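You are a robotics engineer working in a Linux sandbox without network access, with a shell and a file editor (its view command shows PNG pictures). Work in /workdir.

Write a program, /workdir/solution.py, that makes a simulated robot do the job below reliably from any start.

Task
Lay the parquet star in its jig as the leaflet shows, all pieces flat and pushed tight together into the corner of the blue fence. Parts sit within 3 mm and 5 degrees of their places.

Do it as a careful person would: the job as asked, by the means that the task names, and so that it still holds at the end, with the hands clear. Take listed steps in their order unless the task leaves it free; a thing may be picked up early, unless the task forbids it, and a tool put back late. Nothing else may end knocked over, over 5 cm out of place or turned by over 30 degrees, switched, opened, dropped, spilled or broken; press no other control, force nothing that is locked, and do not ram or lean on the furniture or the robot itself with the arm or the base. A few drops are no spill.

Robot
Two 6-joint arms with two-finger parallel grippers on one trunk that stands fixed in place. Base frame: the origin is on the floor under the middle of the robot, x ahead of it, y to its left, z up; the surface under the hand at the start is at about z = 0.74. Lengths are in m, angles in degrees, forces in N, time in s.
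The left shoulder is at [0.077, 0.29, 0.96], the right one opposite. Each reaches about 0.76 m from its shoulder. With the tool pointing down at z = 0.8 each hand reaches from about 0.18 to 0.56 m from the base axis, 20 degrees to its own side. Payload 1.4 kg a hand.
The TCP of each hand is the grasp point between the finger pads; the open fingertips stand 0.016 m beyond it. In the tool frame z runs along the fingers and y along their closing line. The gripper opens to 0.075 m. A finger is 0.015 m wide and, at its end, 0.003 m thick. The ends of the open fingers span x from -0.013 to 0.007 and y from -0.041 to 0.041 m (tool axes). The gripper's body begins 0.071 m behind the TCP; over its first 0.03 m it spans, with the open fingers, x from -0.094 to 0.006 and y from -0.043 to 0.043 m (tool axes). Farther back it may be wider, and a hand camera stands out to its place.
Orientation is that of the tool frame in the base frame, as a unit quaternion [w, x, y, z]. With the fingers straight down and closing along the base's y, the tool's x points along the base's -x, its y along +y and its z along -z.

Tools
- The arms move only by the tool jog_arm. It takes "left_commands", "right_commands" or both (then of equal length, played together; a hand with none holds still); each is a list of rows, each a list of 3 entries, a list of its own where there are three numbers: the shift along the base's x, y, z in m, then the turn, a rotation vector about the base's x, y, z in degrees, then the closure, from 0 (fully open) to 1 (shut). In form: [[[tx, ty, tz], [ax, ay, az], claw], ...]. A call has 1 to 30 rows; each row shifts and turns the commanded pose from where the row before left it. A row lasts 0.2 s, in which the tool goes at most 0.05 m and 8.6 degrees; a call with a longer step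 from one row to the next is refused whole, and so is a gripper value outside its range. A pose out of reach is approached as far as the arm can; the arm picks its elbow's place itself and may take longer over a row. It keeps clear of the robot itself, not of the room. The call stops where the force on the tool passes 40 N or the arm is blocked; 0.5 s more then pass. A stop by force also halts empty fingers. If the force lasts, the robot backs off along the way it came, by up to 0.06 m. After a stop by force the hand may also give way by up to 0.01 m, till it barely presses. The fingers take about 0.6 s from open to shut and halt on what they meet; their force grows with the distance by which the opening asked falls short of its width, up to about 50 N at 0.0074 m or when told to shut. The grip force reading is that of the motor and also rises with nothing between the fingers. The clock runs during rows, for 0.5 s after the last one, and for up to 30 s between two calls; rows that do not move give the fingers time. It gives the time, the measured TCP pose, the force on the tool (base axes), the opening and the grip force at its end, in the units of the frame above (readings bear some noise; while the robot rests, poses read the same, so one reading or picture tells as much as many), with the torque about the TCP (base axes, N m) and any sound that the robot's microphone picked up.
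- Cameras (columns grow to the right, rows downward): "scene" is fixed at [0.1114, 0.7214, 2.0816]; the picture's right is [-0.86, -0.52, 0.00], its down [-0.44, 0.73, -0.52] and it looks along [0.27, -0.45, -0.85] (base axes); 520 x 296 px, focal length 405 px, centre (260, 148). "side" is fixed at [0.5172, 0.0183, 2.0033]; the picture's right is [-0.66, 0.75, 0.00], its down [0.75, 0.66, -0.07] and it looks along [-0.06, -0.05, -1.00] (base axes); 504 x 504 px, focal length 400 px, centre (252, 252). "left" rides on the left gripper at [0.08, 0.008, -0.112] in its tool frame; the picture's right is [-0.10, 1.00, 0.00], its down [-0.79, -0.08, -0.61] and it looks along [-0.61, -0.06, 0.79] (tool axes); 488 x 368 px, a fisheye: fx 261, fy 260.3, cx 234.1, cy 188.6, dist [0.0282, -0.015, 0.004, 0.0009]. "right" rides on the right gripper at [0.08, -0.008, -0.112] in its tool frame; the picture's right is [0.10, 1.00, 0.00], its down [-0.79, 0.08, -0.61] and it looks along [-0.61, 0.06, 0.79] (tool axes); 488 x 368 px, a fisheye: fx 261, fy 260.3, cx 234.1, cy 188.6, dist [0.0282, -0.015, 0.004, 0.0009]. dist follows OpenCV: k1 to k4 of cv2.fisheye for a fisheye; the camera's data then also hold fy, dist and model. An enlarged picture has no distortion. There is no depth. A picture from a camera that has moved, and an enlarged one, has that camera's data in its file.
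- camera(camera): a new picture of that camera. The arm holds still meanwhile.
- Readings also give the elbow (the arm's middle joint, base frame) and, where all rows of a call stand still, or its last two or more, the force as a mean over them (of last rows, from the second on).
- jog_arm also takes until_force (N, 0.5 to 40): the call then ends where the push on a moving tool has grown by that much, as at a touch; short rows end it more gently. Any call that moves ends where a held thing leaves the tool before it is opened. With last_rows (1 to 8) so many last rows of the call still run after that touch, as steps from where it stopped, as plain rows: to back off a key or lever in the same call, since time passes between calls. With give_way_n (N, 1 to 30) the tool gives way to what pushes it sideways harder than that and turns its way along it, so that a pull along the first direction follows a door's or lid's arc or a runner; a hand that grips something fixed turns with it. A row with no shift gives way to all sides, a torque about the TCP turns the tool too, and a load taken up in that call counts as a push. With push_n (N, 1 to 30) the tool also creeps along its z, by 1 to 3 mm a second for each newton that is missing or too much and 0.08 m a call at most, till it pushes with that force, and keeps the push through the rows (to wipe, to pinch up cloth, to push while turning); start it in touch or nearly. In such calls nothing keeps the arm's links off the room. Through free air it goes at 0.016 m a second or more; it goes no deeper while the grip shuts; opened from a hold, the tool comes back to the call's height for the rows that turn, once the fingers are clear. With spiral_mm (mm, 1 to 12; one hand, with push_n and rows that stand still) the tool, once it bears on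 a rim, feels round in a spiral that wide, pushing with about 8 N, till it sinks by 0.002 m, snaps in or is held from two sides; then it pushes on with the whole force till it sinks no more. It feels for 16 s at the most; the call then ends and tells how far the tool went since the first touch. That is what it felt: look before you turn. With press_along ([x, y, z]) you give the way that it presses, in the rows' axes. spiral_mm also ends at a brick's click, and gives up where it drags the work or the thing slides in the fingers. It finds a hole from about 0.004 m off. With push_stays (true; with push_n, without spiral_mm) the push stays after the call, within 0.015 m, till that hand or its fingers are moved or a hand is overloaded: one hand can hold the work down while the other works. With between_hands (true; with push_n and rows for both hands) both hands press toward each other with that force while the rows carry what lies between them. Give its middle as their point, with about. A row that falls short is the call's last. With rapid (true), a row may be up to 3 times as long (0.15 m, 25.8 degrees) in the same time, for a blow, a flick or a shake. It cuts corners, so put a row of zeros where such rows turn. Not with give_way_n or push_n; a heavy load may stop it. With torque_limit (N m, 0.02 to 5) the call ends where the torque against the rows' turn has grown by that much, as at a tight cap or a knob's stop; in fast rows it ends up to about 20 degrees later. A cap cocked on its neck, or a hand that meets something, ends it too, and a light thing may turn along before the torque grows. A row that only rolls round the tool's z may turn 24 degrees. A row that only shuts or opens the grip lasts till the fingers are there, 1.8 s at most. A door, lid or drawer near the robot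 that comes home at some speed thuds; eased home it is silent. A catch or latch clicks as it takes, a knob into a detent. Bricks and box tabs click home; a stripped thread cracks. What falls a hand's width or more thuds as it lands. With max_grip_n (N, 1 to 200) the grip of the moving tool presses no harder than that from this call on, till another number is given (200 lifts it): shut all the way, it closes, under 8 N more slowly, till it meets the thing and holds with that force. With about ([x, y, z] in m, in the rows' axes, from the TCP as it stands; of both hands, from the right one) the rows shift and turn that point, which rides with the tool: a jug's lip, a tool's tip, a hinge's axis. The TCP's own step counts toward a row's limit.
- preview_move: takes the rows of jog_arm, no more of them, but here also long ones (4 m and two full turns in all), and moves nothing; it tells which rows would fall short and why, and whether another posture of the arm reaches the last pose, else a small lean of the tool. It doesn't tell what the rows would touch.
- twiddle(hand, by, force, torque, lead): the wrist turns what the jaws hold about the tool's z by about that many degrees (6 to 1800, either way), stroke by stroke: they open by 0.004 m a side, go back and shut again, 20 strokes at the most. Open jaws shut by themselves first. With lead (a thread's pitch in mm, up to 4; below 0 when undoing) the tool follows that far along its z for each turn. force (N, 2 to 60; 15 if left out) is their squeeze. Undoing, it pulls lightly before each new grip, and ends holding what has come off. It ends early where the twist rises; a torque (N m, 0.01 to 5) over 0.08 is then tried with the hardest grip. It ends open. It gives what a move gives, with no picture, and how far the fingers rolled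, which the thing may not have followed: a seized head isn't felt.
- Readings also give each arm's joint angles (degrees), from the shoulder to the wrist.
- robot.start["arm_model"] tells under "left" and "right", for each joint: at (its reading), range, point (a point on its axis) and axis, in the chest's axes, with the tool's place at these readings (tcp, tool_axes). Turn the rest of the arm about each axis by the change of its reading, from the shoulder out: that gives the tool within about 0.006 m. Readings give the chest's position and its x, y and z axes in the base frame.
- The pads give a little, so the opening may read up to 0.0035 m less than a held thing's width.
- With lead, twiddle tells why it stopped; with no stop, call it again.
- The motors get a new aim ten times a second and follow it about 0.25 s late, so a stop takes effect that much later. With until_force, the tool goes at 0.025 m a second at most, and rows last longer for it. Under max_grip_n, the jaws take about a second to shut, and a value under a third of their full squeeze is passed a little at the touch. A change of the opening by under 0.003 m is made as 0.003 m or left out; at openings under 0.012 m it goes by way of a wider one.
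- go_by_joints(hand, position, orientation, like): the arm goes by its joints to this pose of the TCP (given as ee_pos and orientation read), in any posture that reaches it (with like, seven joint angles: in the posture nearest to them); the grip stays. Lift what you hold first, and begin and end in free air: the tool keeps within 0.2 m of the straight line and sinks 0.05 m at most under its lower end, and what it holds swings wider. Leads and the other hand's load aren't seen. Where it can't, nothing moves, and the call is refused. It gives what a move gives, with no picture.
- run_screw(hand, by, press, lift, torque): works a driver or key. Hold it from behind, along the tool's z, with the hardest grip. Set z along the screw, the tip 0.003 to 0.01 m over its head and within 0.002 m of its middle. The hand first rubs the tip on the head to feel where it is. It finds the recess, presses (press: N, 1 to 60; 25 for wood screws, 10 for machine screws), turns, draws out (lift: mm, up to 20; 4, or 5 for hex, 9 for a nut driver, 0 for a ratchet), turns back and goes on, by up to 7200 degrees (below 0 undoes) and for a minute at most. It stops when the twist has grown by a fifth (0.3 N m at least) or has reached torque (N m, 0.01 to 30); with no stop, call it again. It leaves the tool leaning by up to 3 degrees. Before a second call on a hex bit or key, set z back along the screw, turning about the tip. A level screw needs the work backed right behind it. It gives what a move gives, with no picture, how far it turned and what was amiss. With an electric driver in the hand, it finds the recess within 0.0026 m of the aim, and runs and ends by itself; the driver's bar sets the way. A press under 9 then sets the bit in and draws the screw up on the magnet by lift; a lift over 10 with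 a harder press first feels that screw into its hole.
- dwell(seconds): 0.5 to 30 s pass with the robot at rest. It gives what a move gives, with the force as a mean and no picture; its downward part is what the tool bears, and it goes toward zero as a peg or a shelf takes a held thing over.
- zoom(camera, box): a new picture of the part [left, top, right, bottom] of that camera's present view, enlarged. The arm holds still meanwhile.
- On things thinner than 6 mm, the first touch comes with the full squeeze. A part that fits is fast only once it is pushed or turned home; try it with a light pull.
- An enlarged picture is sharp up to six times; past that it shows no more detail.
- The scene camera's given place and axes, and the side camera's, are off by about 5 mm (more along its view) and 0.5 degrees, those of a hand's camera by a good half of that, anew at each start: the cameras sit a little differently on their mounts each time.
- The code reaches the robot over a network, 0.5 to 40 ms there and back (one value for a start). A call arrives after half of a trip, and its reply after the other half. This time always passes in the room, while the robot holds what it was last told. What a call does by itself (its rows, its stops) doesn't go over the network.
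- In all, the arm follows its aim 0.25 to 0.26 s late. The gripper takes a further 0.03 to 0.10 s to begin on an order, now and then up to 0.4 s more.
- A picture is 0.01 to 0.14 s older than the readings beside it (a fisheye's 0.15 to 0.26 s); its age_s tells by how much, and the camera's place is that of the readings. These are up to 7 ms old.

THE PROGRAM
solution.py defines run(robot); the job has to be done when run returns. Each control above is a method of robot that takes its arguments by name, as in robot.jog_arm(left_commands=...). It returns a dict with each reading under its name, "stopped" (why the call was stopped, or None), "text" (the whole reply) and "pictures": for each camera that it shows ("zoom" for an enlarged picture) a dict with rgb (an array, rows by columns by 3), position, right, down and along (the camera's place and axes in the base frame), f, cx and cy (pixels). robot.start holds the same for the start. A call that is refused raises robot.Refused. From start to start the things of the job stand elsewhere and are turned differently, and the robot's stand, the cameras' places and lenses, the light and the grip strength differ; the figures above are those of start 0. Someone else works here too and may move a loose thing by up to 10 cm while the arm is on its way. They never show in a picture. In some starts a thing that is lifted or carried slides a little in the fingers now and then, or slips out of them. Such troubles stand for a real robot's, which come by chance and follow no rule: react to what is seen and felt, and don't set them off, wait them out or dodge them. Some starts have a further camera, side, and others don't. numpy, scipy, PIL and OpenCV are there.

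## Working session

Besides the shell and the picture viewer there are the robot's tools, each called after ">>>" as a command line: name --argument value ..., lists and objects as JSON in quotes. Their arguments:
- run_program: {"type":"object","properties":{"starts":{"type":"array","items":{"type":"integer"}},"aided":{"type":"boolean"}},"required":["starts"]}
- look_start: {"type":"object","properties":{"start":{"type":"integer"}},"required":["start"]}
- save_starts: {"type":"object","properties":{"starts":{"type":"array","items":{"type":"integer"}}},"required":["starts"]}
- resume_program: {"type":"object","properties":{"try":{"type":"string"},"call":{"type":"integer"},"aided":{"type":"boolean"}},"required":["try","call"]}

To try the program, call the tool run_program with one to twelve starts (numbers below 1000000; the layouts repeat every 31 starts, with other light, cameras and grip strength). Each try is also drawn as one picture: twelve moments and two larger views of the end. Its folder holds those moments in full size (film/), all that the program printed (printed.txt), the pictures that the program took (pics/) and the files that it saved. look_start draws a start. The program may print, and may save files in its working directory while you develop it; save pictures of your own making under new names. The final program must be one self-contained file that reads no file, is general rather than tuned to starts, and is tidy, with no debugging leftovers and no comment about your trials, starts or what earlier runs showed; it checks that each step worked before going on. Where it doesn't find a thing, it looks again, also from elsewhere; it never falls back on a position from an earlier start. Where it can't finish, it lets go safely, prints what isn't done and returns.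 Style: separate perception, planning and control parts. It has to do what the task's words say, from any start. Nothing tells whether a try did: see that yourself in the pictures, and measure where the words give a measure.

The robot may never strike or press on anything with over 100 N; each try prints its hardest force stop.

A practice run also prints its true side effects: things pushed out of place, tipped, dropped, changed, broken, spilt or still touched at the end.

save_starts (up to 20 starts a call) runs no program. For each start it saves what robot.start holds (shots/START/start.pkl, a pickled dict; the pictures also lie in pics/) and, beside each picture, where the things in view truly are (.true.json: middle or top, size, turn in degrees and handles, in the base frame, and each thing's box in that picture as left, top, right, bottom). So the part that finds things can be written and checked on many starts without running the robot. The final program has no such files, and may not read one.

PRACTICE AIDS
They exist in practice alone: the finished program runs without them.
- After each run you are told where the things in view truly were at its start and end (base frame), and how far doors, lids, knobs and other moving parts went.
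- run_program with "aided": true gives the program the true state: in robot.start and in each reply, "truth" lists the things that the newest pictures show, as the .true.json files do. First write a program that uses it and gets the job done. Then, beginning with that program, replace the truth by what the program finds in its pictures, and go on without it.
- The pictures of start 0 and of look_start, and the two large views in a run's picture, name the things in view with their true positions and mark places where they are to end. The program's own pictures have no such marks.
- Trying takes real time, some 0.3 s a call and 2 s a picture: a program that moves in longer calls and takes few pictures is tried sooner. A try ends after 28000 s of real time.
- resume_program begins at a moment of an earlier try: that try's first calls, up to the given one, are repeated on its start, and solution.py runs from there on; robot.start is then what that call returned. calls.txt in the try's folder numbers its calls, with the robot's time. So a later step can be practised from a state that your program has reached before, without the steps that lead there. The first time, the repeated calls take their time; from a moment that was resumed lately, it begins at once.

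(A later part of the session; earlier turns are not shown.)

```bash
cd /workdir; cat src/d_world.py
```

```text
from c_vision import *

# ======================================================================================
# Perception: the estimate of where the arms and the things truly are
# ======================================================================================

# Per arm: joint offsets and gains, sag under load, the tool's length, camera mount, shoulder
# mount, passing joint errors, and the noise of one picture's pose.
OFFSETS, GAINS, SAG, STRETCH, MOUNT, BASE, PASSING, JITTER = (
    slice(a, b) for a, b in itertools.pairwise((0, 6, 12, 15, 16, 22, 28, 34, 40)))
ARM_SPREAD = np.r_[[2 * DEG] * 6, [0.01] * 6, 0.02, 0.02, 0.06, 5 * MM, [3 * MM] * 3, [0.3 * DEG] * 3,
                   [8 * MM] * 3, [0.3 * DEG] * 3, [0.15 * DEG] * 3, [0.3 * DEG] * 3, [0.5 * MM] * 3, [0.1 * DEG] * 3]
USUAL_JOINTS = np.array([0, 20, 90, 60, 90, 0]) * DEG
UNSURE = np.array([10 * MM, 10 * MM, 10 * DEG])
TABLE_AREA = np.array([(0.12, -0.76), (0.92, 0.76)])
SURE_SCORE, FAIR_SCORE = 0.62, 0.45


def joint_errors(joints, parameters):
    """By how much the joints truly stand beyond their readings."""
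    _, lift, elbow, bend, _, _ = np.moveaxis(joints, -1, 0)
    levers = np.sin(np.stack([lift, lift + elbow - ELBOW_STRAIGHT, lift + elbow + bend], -1)) * (0.85, 0.5, 0.16)
    errors = parameters[..., OFFSETS] + parameters[..., PASSING] + parameters[..., GAINS] * (joints - USUAL_JOINTS)
    errors[..., 1:4] += parameters[..., SAG] * np.cumsum(levers[..., ::-1], -1)[..., ::-1]
    return errors


def mountings(hand, parameters):
    """The errors of an arm's frames at its two ends."""
    return (frame(shoulder(hand)) @ nudge(parameters[..., BASE]) @ frame(-shoulder(hand)),
            frame(parameters[..., STRETCH] * (0, 0, 1)))


def true_tool(hand, joints, parameters):
    base, end = mountings(hand, parameters)
    return base @ forward(hand, joints + joint_errors(joints, parameters)) @ end


def camera_on_hand(view, mount, opening):
    """The error of a hand camera's mount and its covariance, from the fingers' outline."""
    lines = [along((line + (0, opening / 2, 0)) * (1, side, 1), 2 * MM) for line in FINGER_OUTLINE for side in (1, -1)]
    points, tangents, legs = map(np.concatenate, zip(*lines))
    edges = Edges(points, tangents, np.where(legs < 3 * MM, 3.0, 0.4), np.zeros(len(legs), int))

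    def model(state):
        return inverse(mount @ nudge(state))[..., None, :, :]

    shifts = [np.r_[x, y, 0, 0, 0, 0] * MM for x in range(-8, 9) for y in range(-8, 9)]
    start = max(shifts, key=lambda shift: edges.support(view, model(shift)) @ edges.weights)
    return fit_edges(view, edges, model, np.zeros(6), np.diag(ARM_SPREAD[MOUNT] ** 2), (4, 3, 2), start)


class Thing:
    """The jig or a piece. Its pose is part of the world's state."""

    def __init__(self, world, shape):
        self.world, self.shape = world, shape
        self.index = len(world.state) + np.arange(3)
        self.level = TABLE
        self.present = True
        self.in_hand = False
        self.score = 0.0
        self.sightings = 0
        self.misses = 0.0
        self.seen_at = -1

    def sighted(self, score):
        self.score, self.seen_at, self.misses = score, self.world.pictures, 0.0
        self.sightings += 1

    @property
    def pose(self):
        return self.world.state[self.index]

    @property
    def frame(self):
        return lying(self.pose, self.level)

    @property
    def outline(self):
        return placed(self.shape.outline, self.pose)


@dataclass
class Load:
    """A piece in a hand, with its frame in that of the tool."""
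    piece: Thing
    grasp: np.ndarray
    score: float = 0.0

    @property
    def corners(self):
        return apply(self.grasp, raised(self.piece.shape.outline, 0))


class Leaflet:
    """The leaflet behind the jig, which the hands must not touch. It shows as a bright plate."""

    def __init__(self):
        self.places = np.array(list(itertools.product(np.arange(70, 141, 7) * MM, np.arange(-200, 1, 7) * MM,
                                                      np.arange(-12, 13, 2.4) * DEG)))
        self.evidence = -1e-3 * length(self.places - self.places.mean(0))
        rim, tangents, _ = along(np.array([(-1, 0.4), (-1, 0), (1, 0), (1, 0.4)]) * (LEAFLET_WIDTH / 2, LEAFLET_HEIGHT), 0.022)
        inward = tangents[:, ::-1] * (-5 * MM, 5 * MM)
        across, up = np.vstack([rim + inward, rim - inward]).T
        self.probes = np.c_[up * np.cos(LEAFLET_SLOPE), across, 5 * MM + up * np.sin(LEAFLET_SLOPE)]

    def watch(self, view, jig):
        local = apply(inverse(view.camera) @ lying(compose(jig.pose, self.places), TABLE), self.probes)
        seen = view.shows(local.reshape(-1, 3)).reshape(len(local), 2, -1).all(1)
        inner, outer = view.sample(view.pixels(local))[..., 0].reshape(len(local), 2, -1).swapaxes(0, 1)
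        self.evidence += (np.tanh((inner - np.maximum(outer, -0.1)) / 0.25) * seen).sum(1)

    def outline(self, jig):
        pose = compose(jig.pose, self.places[self.evidence.argmax()])
        return placed(box(-10 * MM, 0.2, -LEAFLET_WIDTH / 2 - 4 * MM, LEAFLET_WIDTH / 2 + 4 * MM), pose)

    def planes(self, jig):
        outline = self.outline(jig)
        face = np.r_[normals(outline)[3] * np.sin(LEAFLET_SLOPE), np.cos(LEAFLET_SLOPE)]
        return np.vstack([prism_planes(outline, 0, TABLE + LEAFLET_HEIGHT), np.r_[face, -face @ raised(outline[0], TABLE + 5 * MM)]])


class World:
    """One Kalman filter over both arms' errors and the poses of all things found so far."""

    def __init__(self, start):
        self.state = np.zeros(2 * len(ARM_SPREAD))
        self.covariance = np.diag(np.tile(ARM_SPREAD, 2) ** 2)
        self.arms = dict(zip(HANDS, np.arange(len(self.state)).reshape(2, -1)))
        self.mounts, self.last_joints, self.white, self.spots = {}, {}, {}, []
        self.jig, self.leaflet, self.pieces, self.pictures = None, Leaflet(), [], 0
        self.rng, self.surprised, self.mishaps = np.random.default_rng(0), False, []
        for hand in HANDS:
            tool = read_tool(start, hand)
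            self.mounts[hand] = inverse(tool) @ View(start["pictures"][hand]).reported
            self.last_joints[hand] = backward(hand, tool)

    # ---- the arms

    def tool(self, hand, reading):
        """Where the tool truly is when it reads as this frame."""
        return true_tool(hand, backward(hand, reading), self.state[self.arms[hand]])

    def joints_for(self, hand, tools):
        """The joint readings at which the tool truly is at these frames."""
        parameters = self.state[self.arms[hand]]
        base, end = mountings(hand, parameters)
        wanted = backward(hand, inverse(base) @ tools @ inverse(end))
        return wanted - joint_errors(wanted - joint_errors(wanted, parameters), parameters)

    def camera(self, hand, joints, parameters):
        return (true_tool(hand, joints, parameters) @ self.mounts[hand]
                @ nudge(parameters[..., MOUNT] + parameters[..., JITTER]))

    def calibrate_mount(self, hand, view, opening):
        self.restart(self.arms[hand][MOUNT], *camera_on_hand(view, self.mounts[hand], opening))

    def restart(self, index, mean, covariance):
        self.state[index] = mean
        self.covariance[index], self.covariance[:, index] = 0, 0
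        self.covariance[np.ix_(index, index)] = covariance

    def arm_moved(self, hand, joints):
        """Lets the passing errors of the last picture fade with the way that the arm has gone."""
        index = self.arms[hand][PASSING]
        kept = 0.9 * np.exp(-np.linalg.norm(joints - self.last_joints[hand]) / 0.6)
        self.state[index] *= kept
        self.covariance[index] *= kept
        self.covariance[:, index] *= kept
        self.covariance[index, index] += (1 - kept**2) * ARM_SPREAD[PASSING] ** 2
        self.restart(self.arms[hand][JITTER], 0, np.diag(ARM_SPREAD[JITTER] ** 2))
        self.last_joints[hand] = joints

    # ---- the things

    @property
    def things(self):
        return [thing for thing in [self.jig, *self.pieces] if thing and thing.present]

    @property
    def work_area(self):
        """A polygon that lies on the table for certain, as it spans what has been seen lying there."""
        return cv2.convexHull(np.float32(self.spots))[:, 0].astype(float)

    def note_area(self):
        self.spots += [corner for piece in self.pieces if piece.present for corner in piece.outline]
        self.spots += list(placed(BOARD_OUTLINE, self.jig.pose))

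    def level_at(self, point):
        return BOARD if self.jig and outside(point, placed(BOARD_OUTLINE, self.jig.pose)) < 0 else TABLE

    def add(self, shape):
        thing = Thing(self, shape)
        self.state, self.covariance = np.pad(self.state, (0, 3)), np.pad(self.covariance, (0, 3))
        if shape is JIG:
            self.jig = thing
        else:
            self.pieces.append(thing)
        return thing

    def put(self, thing, pose, spread=UNSURE):
        """Notes that a thing now lies about here."""
        self.restart(thing.index, pose, np.diag(spread**2))
        thing.level = TABLE if thing is self.jig else self.level_at(pose[:2])
        thing.present, thing.in_hand = True, False

    def loosen(self, thing, spread):
        self.covariance[thing.index, thing.index] += spread**2

    def find_held(self, view, shape, grasp):
        """Where in the tool's frame a view shows the piece that was gripped at `grasp`."""
        def model(state):
            return (inverse(view.mount) @ nudge(state) @ grasp)[..., None, :, :]

        edges = Edges.visible(view, [shape], model(np.zeros(6)))
        spread = np.array([5 * MM, 0.7 * MM, 5 * MM, 1 * DEG, 6 * DEG, 1 * DEG])
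        tries = np.array([(x, 0, z, 0, swing, 0) for x, z in itertools.product(np.arange(-2, 2.1, 0.4), repeat=2)
                          for swing in (-1, 0, 1)])
        start = spread * tries[np.argmax(edges.rate(view, model(spread * tries)[:, 0]) - 0.02 * length(tries))]
        state, _ = fit_edges(view, edges, model, np.zeros(6), np.diag(spread**2), (5, 4, 3), start)
        return nudge(state) @ grasp, edges.rate(view, model(state))[0]

    def solids(self, view, but=None):
        return [thing.shape.planes @ inverse(thing.frame) @ view.camera for thing in self.things if thing is not but]

    def appraise(self, view, thing):
        return appraise(view, thing.shape, inverse(view.camera) @ thing.frame, self.solids(view, but=thing))

    # ---- taking in a picture

    def observe(self, hand, view, reading, opening, load=None):
        """Updates the arm's errors, its load and the things in view from one picture of its camera."""
        joints = backward(hand, reading)
        self.arm_moved(hand, joints)
        self.pictures += 1
        parameters = self.state[self.arms[hand]]
        view.camera = self.camera(hand, joints, parameters)
        view.mount = self.mounts[hand] @ nudge(parameters[MOUNT])
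        view.blockers = gripper_planes(opening) @ view.mount
        if load:
            grasp, load.score = self.find_held(view, load.piece.shape, load.grasp)
            load.grasp = grasp if load.score > FAIR_SCORE else load.grasp
            planes = (load.piece.shape.planes - (0, 0, 0, 3 * MM)) @ inverse(load.grasp) @ view.mount
            view.blockers = np.concatenate([view.blockers, planes])
        self.balance_colours(hand, view)
        if self.jig is None and not self.discover_jig(hand, view):
            return
        self.judge(hand, view, self.register(hand, view, joints))
        self.drop_doubles()
        self.discover_pieces(hand, view)

    def register(self, hand, view, joints):
        """Fits the estimate to a view and gives the share in view and the score of each thing.

        Where the camera's place is vague or the fit poor, it is tried from several guesses.
        """
        mean, covariance, fleeting = self.state, self.covariance, self.arms[hand][np.r_[PASSING, JITTER]]
        things = self.nearby(view)
        vague = min((self.doubt(hand, thing)[:2].max() for thing in things), default=0) > 9 * MM
        fits = []
        for attempt in range(20 if vague else 5):
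            self.covariance = covariance.copy()
            self.covariance[fleeting, fleeting] *= 25 if attempt and not vague else 1
            if attempt:
                self.state = self.rng.multivariate_normal(mean, self.covariance, method="eigh")
            if attempt > 9:
                self.state = max(fits, key=lambda fit: fit[0])[1] + 0.4 * (self.state - mean)
            view.camera = self.camera(hand, joints, self.state[self.arms[hand]])
            matches, self.state = self.match(hand, view, things), mean
            self.align(hand, view, joints, matches, (9, 7, 5, 4, 3, 2) if vague else (5, 4, 3, 2))
            verdicts = {thing: self.appraise(view, thing) for thing in things}
            weights = [share * (3 if thing is self.jig else 1) + 1e-6 for thing, (share, _) in verdicts.items()]
            quality = np.average([score for _, score in verdicts.values()], weights=weights) if things else 1
            fits.append((quality + 0.03 * (attempt == 0), self.state, self.covariance, view.camera, verdicts))
            if quality > SURE_SCORE and not vague:
                break
        self.surprised = max(fits, key=lambda fit: fit[0]) is not fits[0]
        quality, self.state, self.covariance, view.camera, verdicts = max(fits, key=lambda fit: fit[0])
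        if quality > FAIR_SCORE:
            return verdicts
        self.state, self.covariance, view.camera = mean, covariance, self.camera(hand, joints, mean[self.arms[hand]])
        return {thing: self.appraise(view, thing) for thing in things}

    def balance_colours(self, hand, view):
        """Shifts a view's colours so that the bare table is zero."""
        grid = np.stack(np.meshgrid(np.arange(0.27, 0.72, 0.008), np.arange(-0.6, 0.6, 0.008)), -1).reshape(-1, 2)
        for thing in self.things:
            grid = grid[outside(grid, placed(BOARD_OUTLINE, thing.pose) if thing is self.jig else thing.outline) > 0.02]
        local = view.local(raised(grid, TABLE))
        local = local[view.shows(local) & (length(local) < 0.55)]
        if len(local) > 250 or hand not in self.white:
            colours = view.sample(view.pixels(local))
            greyest = colours[colours[:, 1:].sum(1) <= np.percentile(colours[:, 1:].sum(1), 60)]
            white = np.median(greyest, 0)
            self.white[hand] = 0.5 * (white + self.white.get(hand, white))
        view.colours = view.colours - self.white[hand]

    def search(self, view, shape, pose, level, reach, swing):
        """The best fit of a shape within reach and swing of a pose, if there is any."""
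        margin = reach + shape.radius + 8 * MM
        plan = PlanView(view, pose[:2] - margin, pose[:2] + margin, level + shape.height)
        step = min(4 * DEG, 4 * MM / shape.radius)
        yaws = pose[2] + step * np.arange(-round(swing / step), round(swing / step) + 1)
        allowed = length(plan.grid - pose[:2]) < reach
        if reach > 40 * MM:
            allowed[::2] = allowed[:, ::2] = False
        return next(plan.best_poses(shape, allowed, yaws, lambda poses: 0.2 * (length(poses[:, :2] - pose[:2]) / reach) ** 2), None)

    def discover_jig(self, hand, view):
        pose = self.search(view, JIG, np.array([0.61, 0.1, 0]), TABLE, 0.22, 8 * DEG)
        if pose is None or appraise(view, JIG, inverse(view.camera) @ lying(refine_pose(view, JIG, pose, TABLE, []), TABLE), [])[1] < 0.3:
            return False
        self.put_by(hand, self.add(JIG), pose, 2 * UNSURE)
        return True

    def apparent_shift(self, hand, thing):
        """How a thing seems to shift for a hand's camera with each of that arm's errors."""
        index = self.arms[hand]
        cameras = self.camera(hand, self.last_joints[hand], self.state[index] + 1e-6 * np.eye(len(index) + 1, len(index)))
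        seen = flat_pose(cameras[-1] @ inverse(cameras) @ thing.frame)
        return wrap(seen[:-1] - seen[-1]).T / 1e-6

    def doubt(self, hand, thing):
        """The spread of a thing's pose as a hand's camera will see it."""
        index, slope = np.r_[self.arms[hand], thing.index], np.c_[self.apparent_shift(hand, thing), np.eye(3)]
        return np.sqrt(np.diag(slope @ self.covariance[np.ix_(index, index)] @ slope.T))

    def put_by(self, hand, thing, pose, spread):
        """Notes where a hand has seen or left a thing; the pose shares that arm's errors."""
        self.put(thing, pose, spread)
        slope = -self.apparent_shift(hand, thing)
        shared = slope @ self.covariance[self.arms[hand]]
        own = np.diag(spread**2) + shared[:, self.arms[hand]] @ slope.T
        self.covariance[thing.index], self.covariance[:, thing.index] = shared, shared.T
        self.covariance[np.ix_(thing.index, thing.index)] = own

    def nearby(self, view):
        """The things that are near enough to a view's camera, and in its picture, to be measured."""
        cores = {thing: view.local(apply(thing.frame, raised(thing.shape.core, thing.shape.height))) for thing in self.things}
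        return [thing for thing, core in cores.items() if length(core).min() < 0.48 and view.shows(core).mean() > 0.25]

    def match(self, hand, view, things):
        """For each of these things, the pose near the expected one at which it shows."""
        matches = {}
        for thing in things:
            spread = self.doubt(hand, thing)
            pose = self.search(view, thing.shape, thing.pose, thing.level, min(4 * MM + 3 * spread[:2].max(), 0.08),
                               min(2 * DEG + 2.5 * spread[2], 30 * DEG))
            if pose is not None:
                matches[thing] = pose
        return matches

    def align(self, hand, view, joints, matches, reaches):
        """The Kalman update, from the edges of the matched things."""
        if not matches:
            return
        arm, things = self.arms[hand], list(matches)
        index = np.concatenate([arm] + [thing.index for thing in things])
        levels, shapes = [thing.level for thing in things], [thing.shape for thing in things]

        def model(state):
            poses = state[..., len(arm):].reshape(state.shape[:-1] + (-1, 3))
            return inverse(self.camera(hand, joints, state[..., :len(arm)]))[..., None, :, :] @ lying(poses, levels)

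        mean, covariance = self.state[index], self.covariance[np.ix_(index, index)]
        guide = inverse(view.camera) @ lying(list(matches.values()), levels)
        edges = Edges.visible(view, shapes, guide)
        rough, _ = fit_edges(view, edges, model, mean, covariance, (60, 30, 12), guide=guide)
        state, narrowed = fit_edges(view, Edges.visible(view, shapes, model(rough)), model, mean, covariance, reaches, rough)
        gain = np.linalg.solve(covariance, self.covariance[index]).T
        self.state = self.state + gain @ (state - mean)
        self.covariance = self.covariance - gain @ (covariance - narrowed) @ gain.T
        self.covariance = (self.covariance + self.covariance.T) / 2
        view.camera = self.camera(hand, joints, self.state[arm])

    def judge(self, hand, view, verdicts):
        """Notes which things the view bears out, follows those that have shifted, drops those gone."""
        for thing, (share, score) in verdicts.items():
            ends_unsure = thing.shape is STRIP and thing.level == TABLE
            if thing is not self.jig and share > 0.5 and (ends_unsure or score < max(SURE_SCORE, thing.score - 0.15)):
                score = self.follow(hand, view, thing, score)
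            if share > 0.3 and score > FAIR_SCORE:
                thing.sighted(score)
            elif share > 0.6 and thing is not self.jig:
                sight = view.camera[:3, 3] - thing.frame[:3, 3]
                plain_view = length(sight) < 0.36 and sight[2] > 0.72 * length(sight)
                doubtful = thing.sightings < 2
                thing.misses += (1 if plain_view else 0.4 * doubtful) * (1 if score < 0.3 or doubtful else 0.5)
                thing.present = thing.misses < 1

    def drop_doubles(self):
        """Where two pieces seem to lie in one place, there is only the one that was known first or shows better."""
        for older, newer in itertools.combinations(self.pieces, 2):
            if older.present and newer.present and length(older.pose[:2] - newer.pose[:2]) < 0.1 and gap(older.outline, newer.outline) < -18 * MM:
                if older.shape is newer.shape and older.seen_at >= newer.seen_at:
                    newer.present = False
                elif older.seen_at == newer.seen_at == self.pictures:
                    min(older, newer, key=lambda piece: piece.score).present = False

    def follow(self, hand, view, piece, score):
        """Moves a piece to a pose close by that fits the view clearly better; gives its score."""
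        pose = self.search(view, piece.shape, piece.pose, piece.level, 16 * MM, 20 * DEG)
        if pose is not None:
            solids = self.solids(view, but=piece)
            pose = fit_piece(view, piece.shape, pose, piece.level, solids)
            share, better = appraise(view, piece.shape, inverse(view.camera) @ lying(pose, piece.level), solids)
            if share > 0.4 and better > max(score + 0.08, FAIR_SCORE + 0.05):
                self.put_by(hand, piece, pose, UNSURE / 4)
                return better
        return score

    def discover_pieces(self, hand, view):
        """Searches the part of the view that no known thing explains for pieces."""
        eye, board = view.camera[:2, 3], placed(BOARD_OUTLINE, self.jig.pose)
        low, high = np.maximum(eye - 0.36, TABLE_AREA[0]), np.minimum(eye + 0.36, TABLE_AREA[1])
        for level in (TABLE, BOARD):
            if level == BOARD:
                low, high = np.maximum(low, board.min(0) - 0.04), np.minimum(high, board.max(0) + 0.04)
            if (high - low).min() < 0.06:
                continue
            plan = PlanView(view, low, high, level + THICKNESS)
            free = (outside(plan.grid, board) < 0) == (level == BOARD)
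            free &= length(raised(plan.grid, level) - view.camera[:3, 3]) < 0.46
            for piece in self.pieces:
                if piece.present:
                    free &= outside(plan.grid, piece.outline) > 2 * MM
            for shape in PIECE_SHAPES:
                self.discover(hand, view, plan, free, shape, level)

    def taken(self, level):
        """The outlines within which no further piece can lie at this level."""
        fixed = [BOARD_OUTLINE] if level == TABLE else FENCES
        return [placed(part, self.jig.pose) for part in fixed] + [piece.outline for piece in self.pieces if piece.present]

    def discover(self, hand, view, plan, free, shape, level):
        places = plan.likely_places(shape, free)
        if not places.any():
            return
        yaws, taken = np.arange(0, shape.period, min(6 * DEG, 6 * MM / shape.radius)), self.taken(level)
        candidates = []
        for pose in itertools.islice(plan.best_poses(
                shape, places, yaws, lambda poses: least_gap(placed(shape.outline, poses), taken) < -12 * MM), 8):
            pose = fit_piece(view, shape, pose, level, self.solids(view))
            share, score = appraise(view, shape, inverse(view.camera) @ lying(pose, level), self.solids(view))
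            if share > 0.7 and score > SURE_SCORE and (level == BOARD or self.on_table(view, shape, pose)):
                candidates.append((score, pose))
        for score, pose in sorted(candidates, key=lambda candidate: -candidate[0]):
            if least_gap(placed(shape.outline, pose), self.taken(level)) > -7 * MM:
                piece = self.identify(shape, pose)
                self.put_by(hand, piece, pose, UNSURE / 3)
                piece.sighted(score)

    def on_table(self, view, shape, pose):
        """Whether the ground that shows round a pose is mostly the table's."""
        ring = view.local(raised(placed(along(closed(inset(shape.outline, -12 * MM)), 8 * MM)[0], pose), TABLE))
        ring = ring[view.shows(ring, self.solids(view) + [shape.planes @ inverse(lying(pose, TABLE)) @ view.camera])]
        if len(ring) < 8:
            return True
        colours = view.sample(view.pixels(ring))
        return np.mean((colours[:, 0] > -0.55) & (length(colours[:, 1:]) < 0.35)) > 0.62

    def identify(self, shape, pose):
        """The piece that has turned up at pose: the nearest that was lost or is unsure, or else a new one."""
        def astray(piece):
            spread = np.sqrt(self.covariance[piece.index[:2], piece.index[:2]].max())
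            return not piece.present or (piece.seen_at < self.pictures and length(piece.pose[:2] - pose[:2]) < 4.5 * spread)

        kin = [piece for piece in self.pieces if piece.shape is shape and not piece.in_hand and astray(piece)]
        return min(kin, key=lambda piece: length(piece.pose[:2] - pose[:2])) if kin else self.add(shape)
```

```bash
cd /workdir; cat src/e_slide.py; sed -n 1,260p src/f_plan.py
```

```text
from d_world import *

# ======================================================================================
# Planning: how pieces slide when the fingertips push them
# ======================================================================================

SLIDE_STEP = 2 * MM
WOOD_FRICTION, FINGER_FRICTION = 0.5, 0.35
FRICTION_RADIUS = 0.78
FINGER_MOBILITY = 0.3
LONGEST_STRETCH = 5 * MM


def contacts(first, second):
    """For pairs of quadrilaterals: their gap, the normal toward the second, and the two points
    at which they meet first, with the gaps there."""
    rows = np.arange(len(first))
    both = np.stack([first, second], 1)
    across = normals(both)
    apart = ((across @ both[:, ::-1].swapaxes(-1, -2)).min(-1) - (across * both).sum(-1)).reshape(-1, 8)
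    side, face = np.divmod(apart.argmax(1), 4)
    normal, start = across[rows, side, face], both[rows, side, face]
    facing = (across[rows, 1 - side] * normal[:, None]).sum(-1).argmin(1)
    ends = both[rows[:, None], 1 - side[:, None], (facing[:, None] + (0, 1)) % 4]
    span = length(both[rows, side, (face + 1) % 4] - start)[:, None]
    run = cross(normal[:, None], ends - start[:, None])
    kept = np.clip(run, 0, span)
    share = (kept - run[:, :1]) / np.minimum(run[:, 1:] - run[:, :1], -1e-9)
    points = ends[:, :1] + np.clip(share, 0, 1)[..., None] * (ends[:, 1:] - ends[:, :1])
    gaps = ((points - start[:, None]) * normal[:, None]).sum(-1) + (abs(share - 0.5) > 0.502)
    return apart.max(1), normal * (1 - 2 * side)[:, None], points, gaps


def contact_forces(jacobian, mobility, slack, friction, forces, rounds=40):
    """Normal and frictional forces that keep the contacts from closing further."""
    response = (jacobian.multiply(mobility) @ jacobian.T).tocsr()
    rate = 1 / (abs(response) @ np.ones(len(slack)) + 1e-9)
    ahead, count = forces, len(friction)
    for _ in range(rounds):
        new = ahead - rate * (response @ ahead + slack)
        new[:count] = np.maximum(new[:count], 0)
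        new[count:] = np.clip(new[count:], -friction * new[:count], friction * new[:count])
        ahead, forces = new + 0.8 * (new - forces), new
    return forces


def slide(shapes, poses, walls, prints, ways, steps, grippiness=1.0, parting=0.0):
    """Simulates pushes side by side and gives the poses as (push, step, piece, pose).

    Each push moves a pair of finger prints, held by a spring, along its way. Overlaps at the start
    are kept unless they are less than `parting`.
    """
    pushes, count = len(ways), len(shapes)
    outlines = np.array([shape.outline for shape in shapes] + list(walls))
    local = np.concatenate([np.broadcast_to(outlines, (pushes,) + outlines.shape), prints], 1)
    bodies = count + 2
    owner = np.r_[np.arange(count), [count] * len(walls), count + 1, count + 1].astype(int)
    state = np.tile(np.vstack([poses, np.zeros((2, 3))]), (pushes, 1, 1))
    mobility = [SQUARE.area / shape.area * np.array([1, 1, (FRICTION_RADIUS * shape.radius) ** -2]) for shape in shapes]
    mobility = np.tile(np.r_[np.ravel(mobility), 0, 0, 0, FINGER_MOBILITY, FINGER_MOBILITY, 0], pushes)
    radii = np.array([shape.radius for shape in shapes] + [0, 0])
    first, second = np.array([(i, j) for i, j in itertools.combinations(range(len(owner)), 2)
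                              if owner[i] != owner[j]]).T
    by_finger = owner[second] == count + 1
    friction = np.where(by_finger, FINGER_FRICTION, WOOD_FRICTION) * np.broadcast_to(grippiness, pushes)[:, None]
    resting = placed(local[0], state[0, owner])
    at_rest = np.where(by_finger, 0, gap(resting[first], resting[second]))
    apart, overlap = np.tile(at_rest, (pushes, 1)), at_rest * (at_rest < -parting)
    awake = np.tile((np.arange(bodies) == count + 1) | (parting > 0), (pushes, 1))
    forces = np.zeros((2, pushes, len(first), 2))
    history = [state[:, :count]]
    for step in range(1, steps + 1):
        push, pair = np.nonzero((apart < 2 * SLIDE_STEP) & (awake[:, owner[first]] | awake[:, owner[second]]))
        corners = [placed(local[push, part[pair]], state[push, owner[part[pair]]]) for part in (first, second)]
        apart[push, pair], normal, points, gaps = contacts(*corners)
        row, end = np.nonzero(gaps < 2 * SLIDE_STEP)
        push, pair = push[row], pair[row]
        meeting = owner[np.c_[first[pair], second[pair]]]
        levers = points[row, end, None] - state[push[:, None], meeting, :2]
        axes = np.stack([normal[row], normal[row, ::-1] * (-1, 1)])[:, :, None] * np.array([[-1], [1]])
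        entries = np.concatenate([axes, cross(levers, axes)[..., None]], -1)
        columns = np.broadcast_to(3 * (bodies * push[:, None] + meeting)[..., None] + np.arange(3), entries.shape)
        jacobian = sparse.csr_matrix((entries.ravel(), columns.ravel(), np.arange(0, entries.size + 1, 6)),
                                     shape=(2 * len(row), state.size))
        move = np.zeros_like(state)
        stretch = step * SLIDE_STEP * ways - state[:, -1, :2]
        move[:, -1, :2] = stretch * np.minimum(1, LONGEST_STRETCH / length(stretch))[:, None]
        slack = jacobian @ move.ravel() + np.r_[gaps[row, end] - overlap[pair], np.zeros(len(row))]
        found = contact_forces(jacobian, mobility, slack, friction[push, pair], forces[:, push, pair, end].ravel())
        forces[:] = 0
        forces[:, push, pair, end] = found.reshape(2, -1)
        move += (mobility * (jacobian.T @ found)).reshape(state.shape)
        state = state + move
        swept = length(move[..., :2]) + abs(move[..., 2]) * radii
        awake |= swept > 0.02 * MM
        apart -= swept[:, owner[first]] + swept[:, owner[second]]
        history.append(state[:, :count])
    return np.stack(history, 1)


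def part_overlaps(world):
    """Shifts the estimates of pieces on the board that reach a little into each other or the fence."""
    pieces = [piece for piece in world.pieces if piece.present and piece.level == BOARD]
    if pieces:
        fences, no_fingers = [placed(fence, world.jig.pose) for fence in FENCES], np.array([[box(8, 9, 8, 9)] * 2])
        poses = slide([piece.shape for piece in pieces], [piece.pose for piece in pieces], fences,
                      no_fingers, np.array([(1.0, 0)]), 3, grippiness=0, parting=3 * MM)[0, -1]
        for piece, pose in zip(pieces, poses):
            world.loosen(piece, pose - piece.pose)
            world.state[piece.index] = pose
from e_slide import *

# ======================================================================================
# Planning: free room, ways through the air and viewpoints
# ======================================================================================

CRUISE = BOARD + THICKNESS + 15 * MM
FINGER_HEIGHT = 4.5 * MM
LEAST_JOINT_ROOM = 1 * DEG


class Room:
    """What the hands have to keep clear of."""

    def __init__(self, world, but=None):
        self.world = world
        self.pieces = [piece for piece in world.pieces if piece.present and piece is not but]
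        self.board = placed(BOARD_OUTLINE, world.jig.pose)
        self.fences = [placed(fence, world.jig.pose) for fence in FENCES]
        self.prisms = ([(self.board, BOARD)] + [(fence, BOARD + FENCE_HEIGHT) for fence in self.fences]
                       + [(piece.outline, piece.level + THICKNESS) for piece in self.pieces])
        self.leaflet = world.leaflet.planes(world.jig)

    def walls(self, level):
        """The fixed things that stop a piece sliding at this level."""
        return self.fences if level == BOARD else [self.board, self.world.leaflet.outline(self.world.jig)]

    def piece_gap(self, shape, poses, level):
        others = [piece.outline for piece in self.pieces if piece.level + THICKNESS > level]
        return least_gap(placed(shape.outline, poses), self.walls(level) + others)

    def finger_gap(self, postures, openings):
        gaps = np.full(postures.shape[:-1], np.inf)
        for level in {top for _, top in self.prisms}:
            prints, low = finger_prints(postures, openings, level + 2.5 * MM)
            apart = np.full(low.shape, np.inf)
            apart[low] = least_gap(prints[low], [outline for outline, top in self.prisms if top == level])
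            gaps = np.minimum(gaps, apart.min(-1))
        return gaps

    def leaflet_gap(self, points):
        return (points @ self.leaflet[:, :3].T + self.leaflet[:, 3]).max(-1)

    def body_gap(self, postures, openings=MAX_OPENING):
        """The room between the gripper, but for its fingertips, and anything else."""
        tools = tool_frame(postures)
        points, fingers = apply(tools, BODY_POINTS), apply(tools[..., None, :, :], finger_corners(openings)[..., 0, :, :])
        gaps = np.minimum(points[..., 2] - TABLE, self.leaflet_gap(points))
        low = points[..., 2] < CRUISE
        points, apart = points[low], gaps[low]
        for outline, top in self.prisms:
            apart = np.minimum(apart, np.maximum(outside(points[:, :2], outline) - 6 * MM, points[:, 2] - top))
        gaps[low] = apart
        return np.minimum(gaps.min(-1), self.leaflet_gap(fingers).min((-1, -2)))

    def joint_room(self, hand, postures):
        return arm_room(hand, self.world.joints_for(hand, tool_frame(postures))) - LEAST_JOINT_ROOM

    def misgiving(self, postures):
        """A cost for postures like those at which a hand has failed before."""
        costs = np.zeros(postures.shape[:-1])
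        for failed in self.world.mishaps:
            costs += 3 * np.exp(-(length(postures[..., :3] - failed[:3]) / (10 * MM)) ** 2
                                - (length(wrap(postures[..., 3:] - failed[3:])) / (15 * DEG)) ** 2)
        return costs


def shifted(postures, by):
    by = np.asarray(by, float)
    return postures + np.pad(by, [(0, 0)] * (by.ndim - 1) + [(0, 6 - by.shape[-1])])


def cruising(postures, load=None):
    """The postures, raised as far as is needed to pass over the pieces."""
    points = np.vstack([HULL_POINTS, load.corners]) if load else HULL_POINTS
    lowest = apply(tool_frame(postures), points)[..., 2].min(-1)
    return shifted(postures, np.multiply.outer(np.maximum(CRUISE - lowest, 0), (0, 0, 1)))


def line(start, goal, stride):
    """Postures, one for each row, that lead straight to the goal with a gentle start and end."""
    change = np.r_[goal[:3] - start[:3], wrap(goal[3:] - start[3:])]
    time = np.linspace(0, 1, 3 + int(max(length(change[:3]) / stride, abs(change[3:]).max() / (3 * DEG))))[1:]
    return start + np.outer(time**2 * (3 - 2 * time), change)


def route(world, hand, start, goal, load=None):
    """Postures, one for each row, that swing a hand smoothly about its shoulder to the goal."""
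    middle = shoulder(hand)[:2]
    ends = np.array([start, goal])
    azimuths = bearing(ends[:, :2] - middle)
    ends[:, :2], ends[:, 3] = np.c_[azimuths, length(ends[:, :2] - middle)], wrap(ends[:, 3] - azimuths)
    span = (abs(ends[1] - ends[0]) / DEG * (1.5, 2.5, 2.5, 0.6, 1, 0.6)).max()
    room, options = Room(world) if world.jig else None, []
    for tuck in (0, 0.02, 0.05, 0.1, 0.16):
        time = np.linspace(0, 1, 3 + int(max(1.4 * np.sqrt(span), span / 3.5) + 40 * tuck))[1:]
        share = time**3 * (10 - 15 * time + 6 * time**2)
        path = ends[0] + np.outer(share, ends[1] - ends[0])
        radii = path[:, 1] - tuck * np.sin(np.pi * share)
        path[:, 3], path[:, :2] = path[:, 3] + path[:, 0], middle + radii[:, None] * direction(path[:, 0])
        path = cruising(path, load)
        if room is None:
            return path
        points = apply(tool_frame(path[:-1]), np.vstack([HULL_POINTS, load.corners]) if load else HULL_POINTS)
        fault = max(3 * MM - room.leaflet_gap(points).min(), 0) + 0.1 * max(-room.joint_room(hand, path[:-1]).min() - 3 * DEG, 0)
        if fault == 0:
            return path
        options.append((fault, path))
    return min(options, key=lambda option: option[0])[1]


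def viewpoint(world, hand, piece, near, shunned=()):
    """A posture, not far from `near` and unlike those shunned, that sees a piece steeply from above."""
    room = Room(world)
    points = raised(np.vstack([piece.pose[:2], piece.outline]), piece.level + THICKNESS)
    azimuth = bearing(piece.pose[:2] - shoulder(hand)[:2])
    headings = np.r_[azimuth + np.arange(-60, 61, 20) * DEG, near[3]]
    heading, tilt, beyond, height = np.array(list(itertools.product(
        headings, np.arange(-10, 41, 10) * DEG, np.arange(-0.16, 0.09, 0.02), (0.05, 0.08, 0.12, 0.17)))).T
    postures = posture(points[0] + raised(beyond[:, None] * direction(heading), height), heading, tilt)
    cameras = tool_frame(postures) @ world.mounts[hand]
    sight, local = points[0] - cameras[:, :3, 3], apply(inverse(cameras), points)
    slant = np.arccos(-sight[:, 2] / length(sight))
    aside, above = np.moveaxis(np.arcsin(local[..., :2] / length(local)[..., None]) * (1, -1) / DEG, -1, 0)
    cut_off = np.maximum(np.maximum(abs(above - 22) - 14, abs(aside) - 44), 0)
    cost = ((slant / (25 * DEG)) ** 2 + ((length(sight) - 0.19) / 0.08) ** 2 + ((above[:, 0] - 20) / 7) ** 2
            + np.minimum(cut_off / 5, 1.5).sum(1)
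            + length(postures[:, :3] - near[:3]) / 0.15 + abs(wrap(heading - near[3])) / (60 * DEG))
    for other in shunned:
        cost += 4 * np.exp(-(length(postures[:, :3] - other[:3]) / 0.06) ** 2 - (wrap(heading - other[3]) / (30 * DEG)) ** 2)
    cost += 1e3 * np.maximum(8 * DEG - room.joint_room(hand, postures), 0)
    best = np.argsort(cost)[:200]
    return postures[best[np.argmin(cost[best] + 1e4 * np.maximum(15 * MM - room.body_gap(postures[best]), 0))]]


# ======================================================================================
# Planning: gripping a piece and putting it down
# ======================================================================================

TILTS = np.array([-15, 0, 12, 24, 35, 45]) * DEG
GRIP_WIDTH = {MAPLE: SLANT, WALNUT: SLANT, SQUARE: SIDE, TRIANGLE: SLANT, STRIP: BORDER}
RELEASE = 2.5 * MM
PUT_DOWN_OFFSETS = np.array([0, 3, 6, 9, 12, 15, 19, 24, 30, 38, 48, 60, 75, 95, 120]) * MM
SECOND_CARRY = 4.0


def grip_table(headings, shifts=(0,), middle=(0, 0)):
    """Rows of (x, y, heading, cost) in a piece's frame; a shift moves the grip along its heading."""
    return np.array([(*(middle + shift * MM * direction(heading * DEG)), heading * DEG, (shift / 22) ** 2)
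                     for heading in headings for shift in shifts])


GRIPS = {MAPLE: grip_table((22.5, -22.5, 157.5, -157.5)), WALNUT: grip_table((22.5, -22.5, 157.5, -157.5)),
         SQUARE: grip_table((0, 90, 180, -90), (0, -14)), TRIANGLE: grip_table((0, 180), middle=(0, SLANT / 6)),
         STRIP: grip_table((0, 180), (0, -18, 18, -36))}


@dataclass
class Carry:
    """Grip a piece at one posture and put it down at a pose in the jig's frame."""
    hand: str
    piece: Thing
    posture: np.ndarray
    opening: float
    goal: np.ndarray
    final: bool
    cost: float


def grip_postures(shape, poses, level):
    """The postures that grip a piece lying at these poses, as (pose, grip, tilt, posture)."""
    headings = (poses[:, None, 2] + GRIPS[shape][:, 2])[..., None]
    lead = (9 * MM * TILTS - 3 * MM)[:, None] * direction(headings)
    heights = level + FINGER_HEIGHT + 6 * MM * abs(np.sin(TILTS))
    return posture(raised(placed(GRIPS[shape][:, :2], poses)[:, :, None] + lead, heights), headings, TILTS)


def grip_costs(room, shape, poses, level, margin, clearance=0.5 * MM):
    """The cost of having the fingers, this far off, round a piece, as (pose, hand, grip, tilt)."""
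    postures = grip_postures(shape, poses, level)
    spare = np.stack([room.joint_room(hand, postures) for hand in HANDS], 1)
    usable = (spare > 0).any(1)
    gaps = np.full(usable.shape, -1.0)
    gaps[usable] = room.finger_gap(postures[usable], GRIP_WIDTH[shape] + 2 * margin)
    usable &= gaps > clearance
    usable[usable] = room.body_gap(postures[usable], GRIP_WIDTH[shape] + 2 * margin) > 3 * MM
    costs = 2 * np.exp(-np.maximum(gaps - clearance, 0) / (2 * MM)) + room.misgiving(postures)
    costs = costs[:, None] + np.exp(-np.maximum(spare, 0) / (6 * DEG))
    return np.where(usable[:, None] & (spare > 0), costs, np.inf)


def alike(shape, poses):
    """The poses, with those in which the piece looks the same, as (turn, pose, xy and yaw)."""
    return poses + np.multiply.outer(np.arange(0, 6, shape.period), (0, 0, 1))[:, None]


def put_down_choices(room, shape, target):
    """For each (hand, grip, tilt) the best pose from which the piece can slide to target, and its cost."""
    jig = room.world.jig.pose
    offsets = -np.array([(u, v, 0) for u, v in itertools.product(PUT_DOWN_OFFSETS, repeat=2)])
    way = compose(jig, target + np.linspace(1, 0, 10)[:, None, None] * offsets)
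    gaps = room.piece_gap(shape, way, BOARD)
    usable = (gaps[0] > 2 * MM) & (gaps.min(0) > min(gaps[-1, 0], 0) - MM) & (outside(way[0, :, :2], room.board) < -16 * MM)
    if not usable.any():
        return None, np.full((len(HANDS), len(GRIPS[shape]), len(TILTS)), np.inf)
    costs = length(offsets) / (14 * MM) + 3 * np.exp(-np.maximum(gaps[0], 0) / (2.5 * MM))
    costs = costs[usable, None, None, None] + grip_costs(room, shape, way[0, usable], BOARD, RELEASE)
    return (target + offsets[usable])[costs.argmin(0)], costs.min(0)


def resting_places(room, shape, rng, count=160):
    """Poses, among the pieces' first places or on the board, at which one has room all round."""
    area = room.world.work_area
    poses = rng.uniform((*area.min(0), -np.pi), (*area.max(0), np.pi), (8000, 3))
    poses = poses[(length(poses[:, :2] - (0.2, 0)) < 0.42) & (outside(poses[:, :2], area) < -shape.radius / 3)]
    on_board = outside(placed(shape.outline, poses), room.board).max(1) < 0.4 * shape.radius - 15 * MM
    for level, among in ((BOARD, poses[on_board]), (TABLE, poses[~on_board])):
        yield level, among[room.piece_gap(shape, among, level) > 15 * MM][:count]


def plan_carry(world, piece, target, rng, hands=tuple(HANDS), clearance=2.5 * MM):
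    """The cheapest way to bring a piece near its target, if need be by way of a resting place.

    With no target, the piece is only taken off the board.
    """
    room, shape = Room(world, but=piece), piece.shape
    poses = alike(shape, piece.pose)[:, 0]
    handling = GRIPS[shape][:, 3, None] + 0.5 * ((TILTS - 10 * DEG) / (30 * DEG)) ** 2
    picks = grip_costs(room, shape, poses, piece.level, 3 * MM, clearance) + handling
    picks[:, [hand not in hands for hand in HANDS]] = np.inf
    if np.isinf(picks).all():
        return None
    options = []
    if target is not None:
        goals, puts = put_down_choices(room, shape, target)
        if goals is None:
            return None
        costs = picks + puts
        choice = np.unravel_index(costs.argmin(), costs.shape)
        options.append((costs[choice], choice, goals[choice[1:]], True))
    if target is None or options[0][0] > (puts + handling).min() + SECOND_CARRY:
        for level, places in resting_places(room, shape, rng):
            if not len(places) or (target is None and level == BOARD):
                continue
            places = alike(shape, places)
            there = grip_costs(room, shape, places.reshape(-1, 3), level, 6 * MM).reshape(places.shape[:2] + picks.shape[1:])
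            onward = 0 if target is None else (there + handling + puts).min((0, 2, 3, 4))
            onward = onward + SECOND_CARRY + length(places[0, :, :2] - (0.35, 0)) / 0.3
            costs = picks[None] + (there[0] + onward[:, None, None, None])[:, None]
            place, *choice = np.unravel_index(costs.argmin(), costs.shape)
            options.append((costs.min(), choice, relative(world.jig.pose, places[0, place]), False))
    cost, (turned, hand, grip, tilt), goal, final = min(options, key=lambda option: option[0], default=(np.inf, [0] * 4, 0, 0))
    if np.isinf(cost):
        return None
    at = grip_postures(shape, poses, piece.level)[turned, grip, tilt]
    margin = 3 * MM + np.clip(room.finger_gap(at[None], GRIP_WIDTH[shape] + 6 * MM)[0] / 2 - MM, 0, 6 * MM)
    goal = goal - (0, 0, turned * shape.period)
    return Carry(list(HANDS)[hand], piece, at, min(GRIP_WIDTH[shape] + 2 * margin, MAX_OPENING), goal, final, cost)
```

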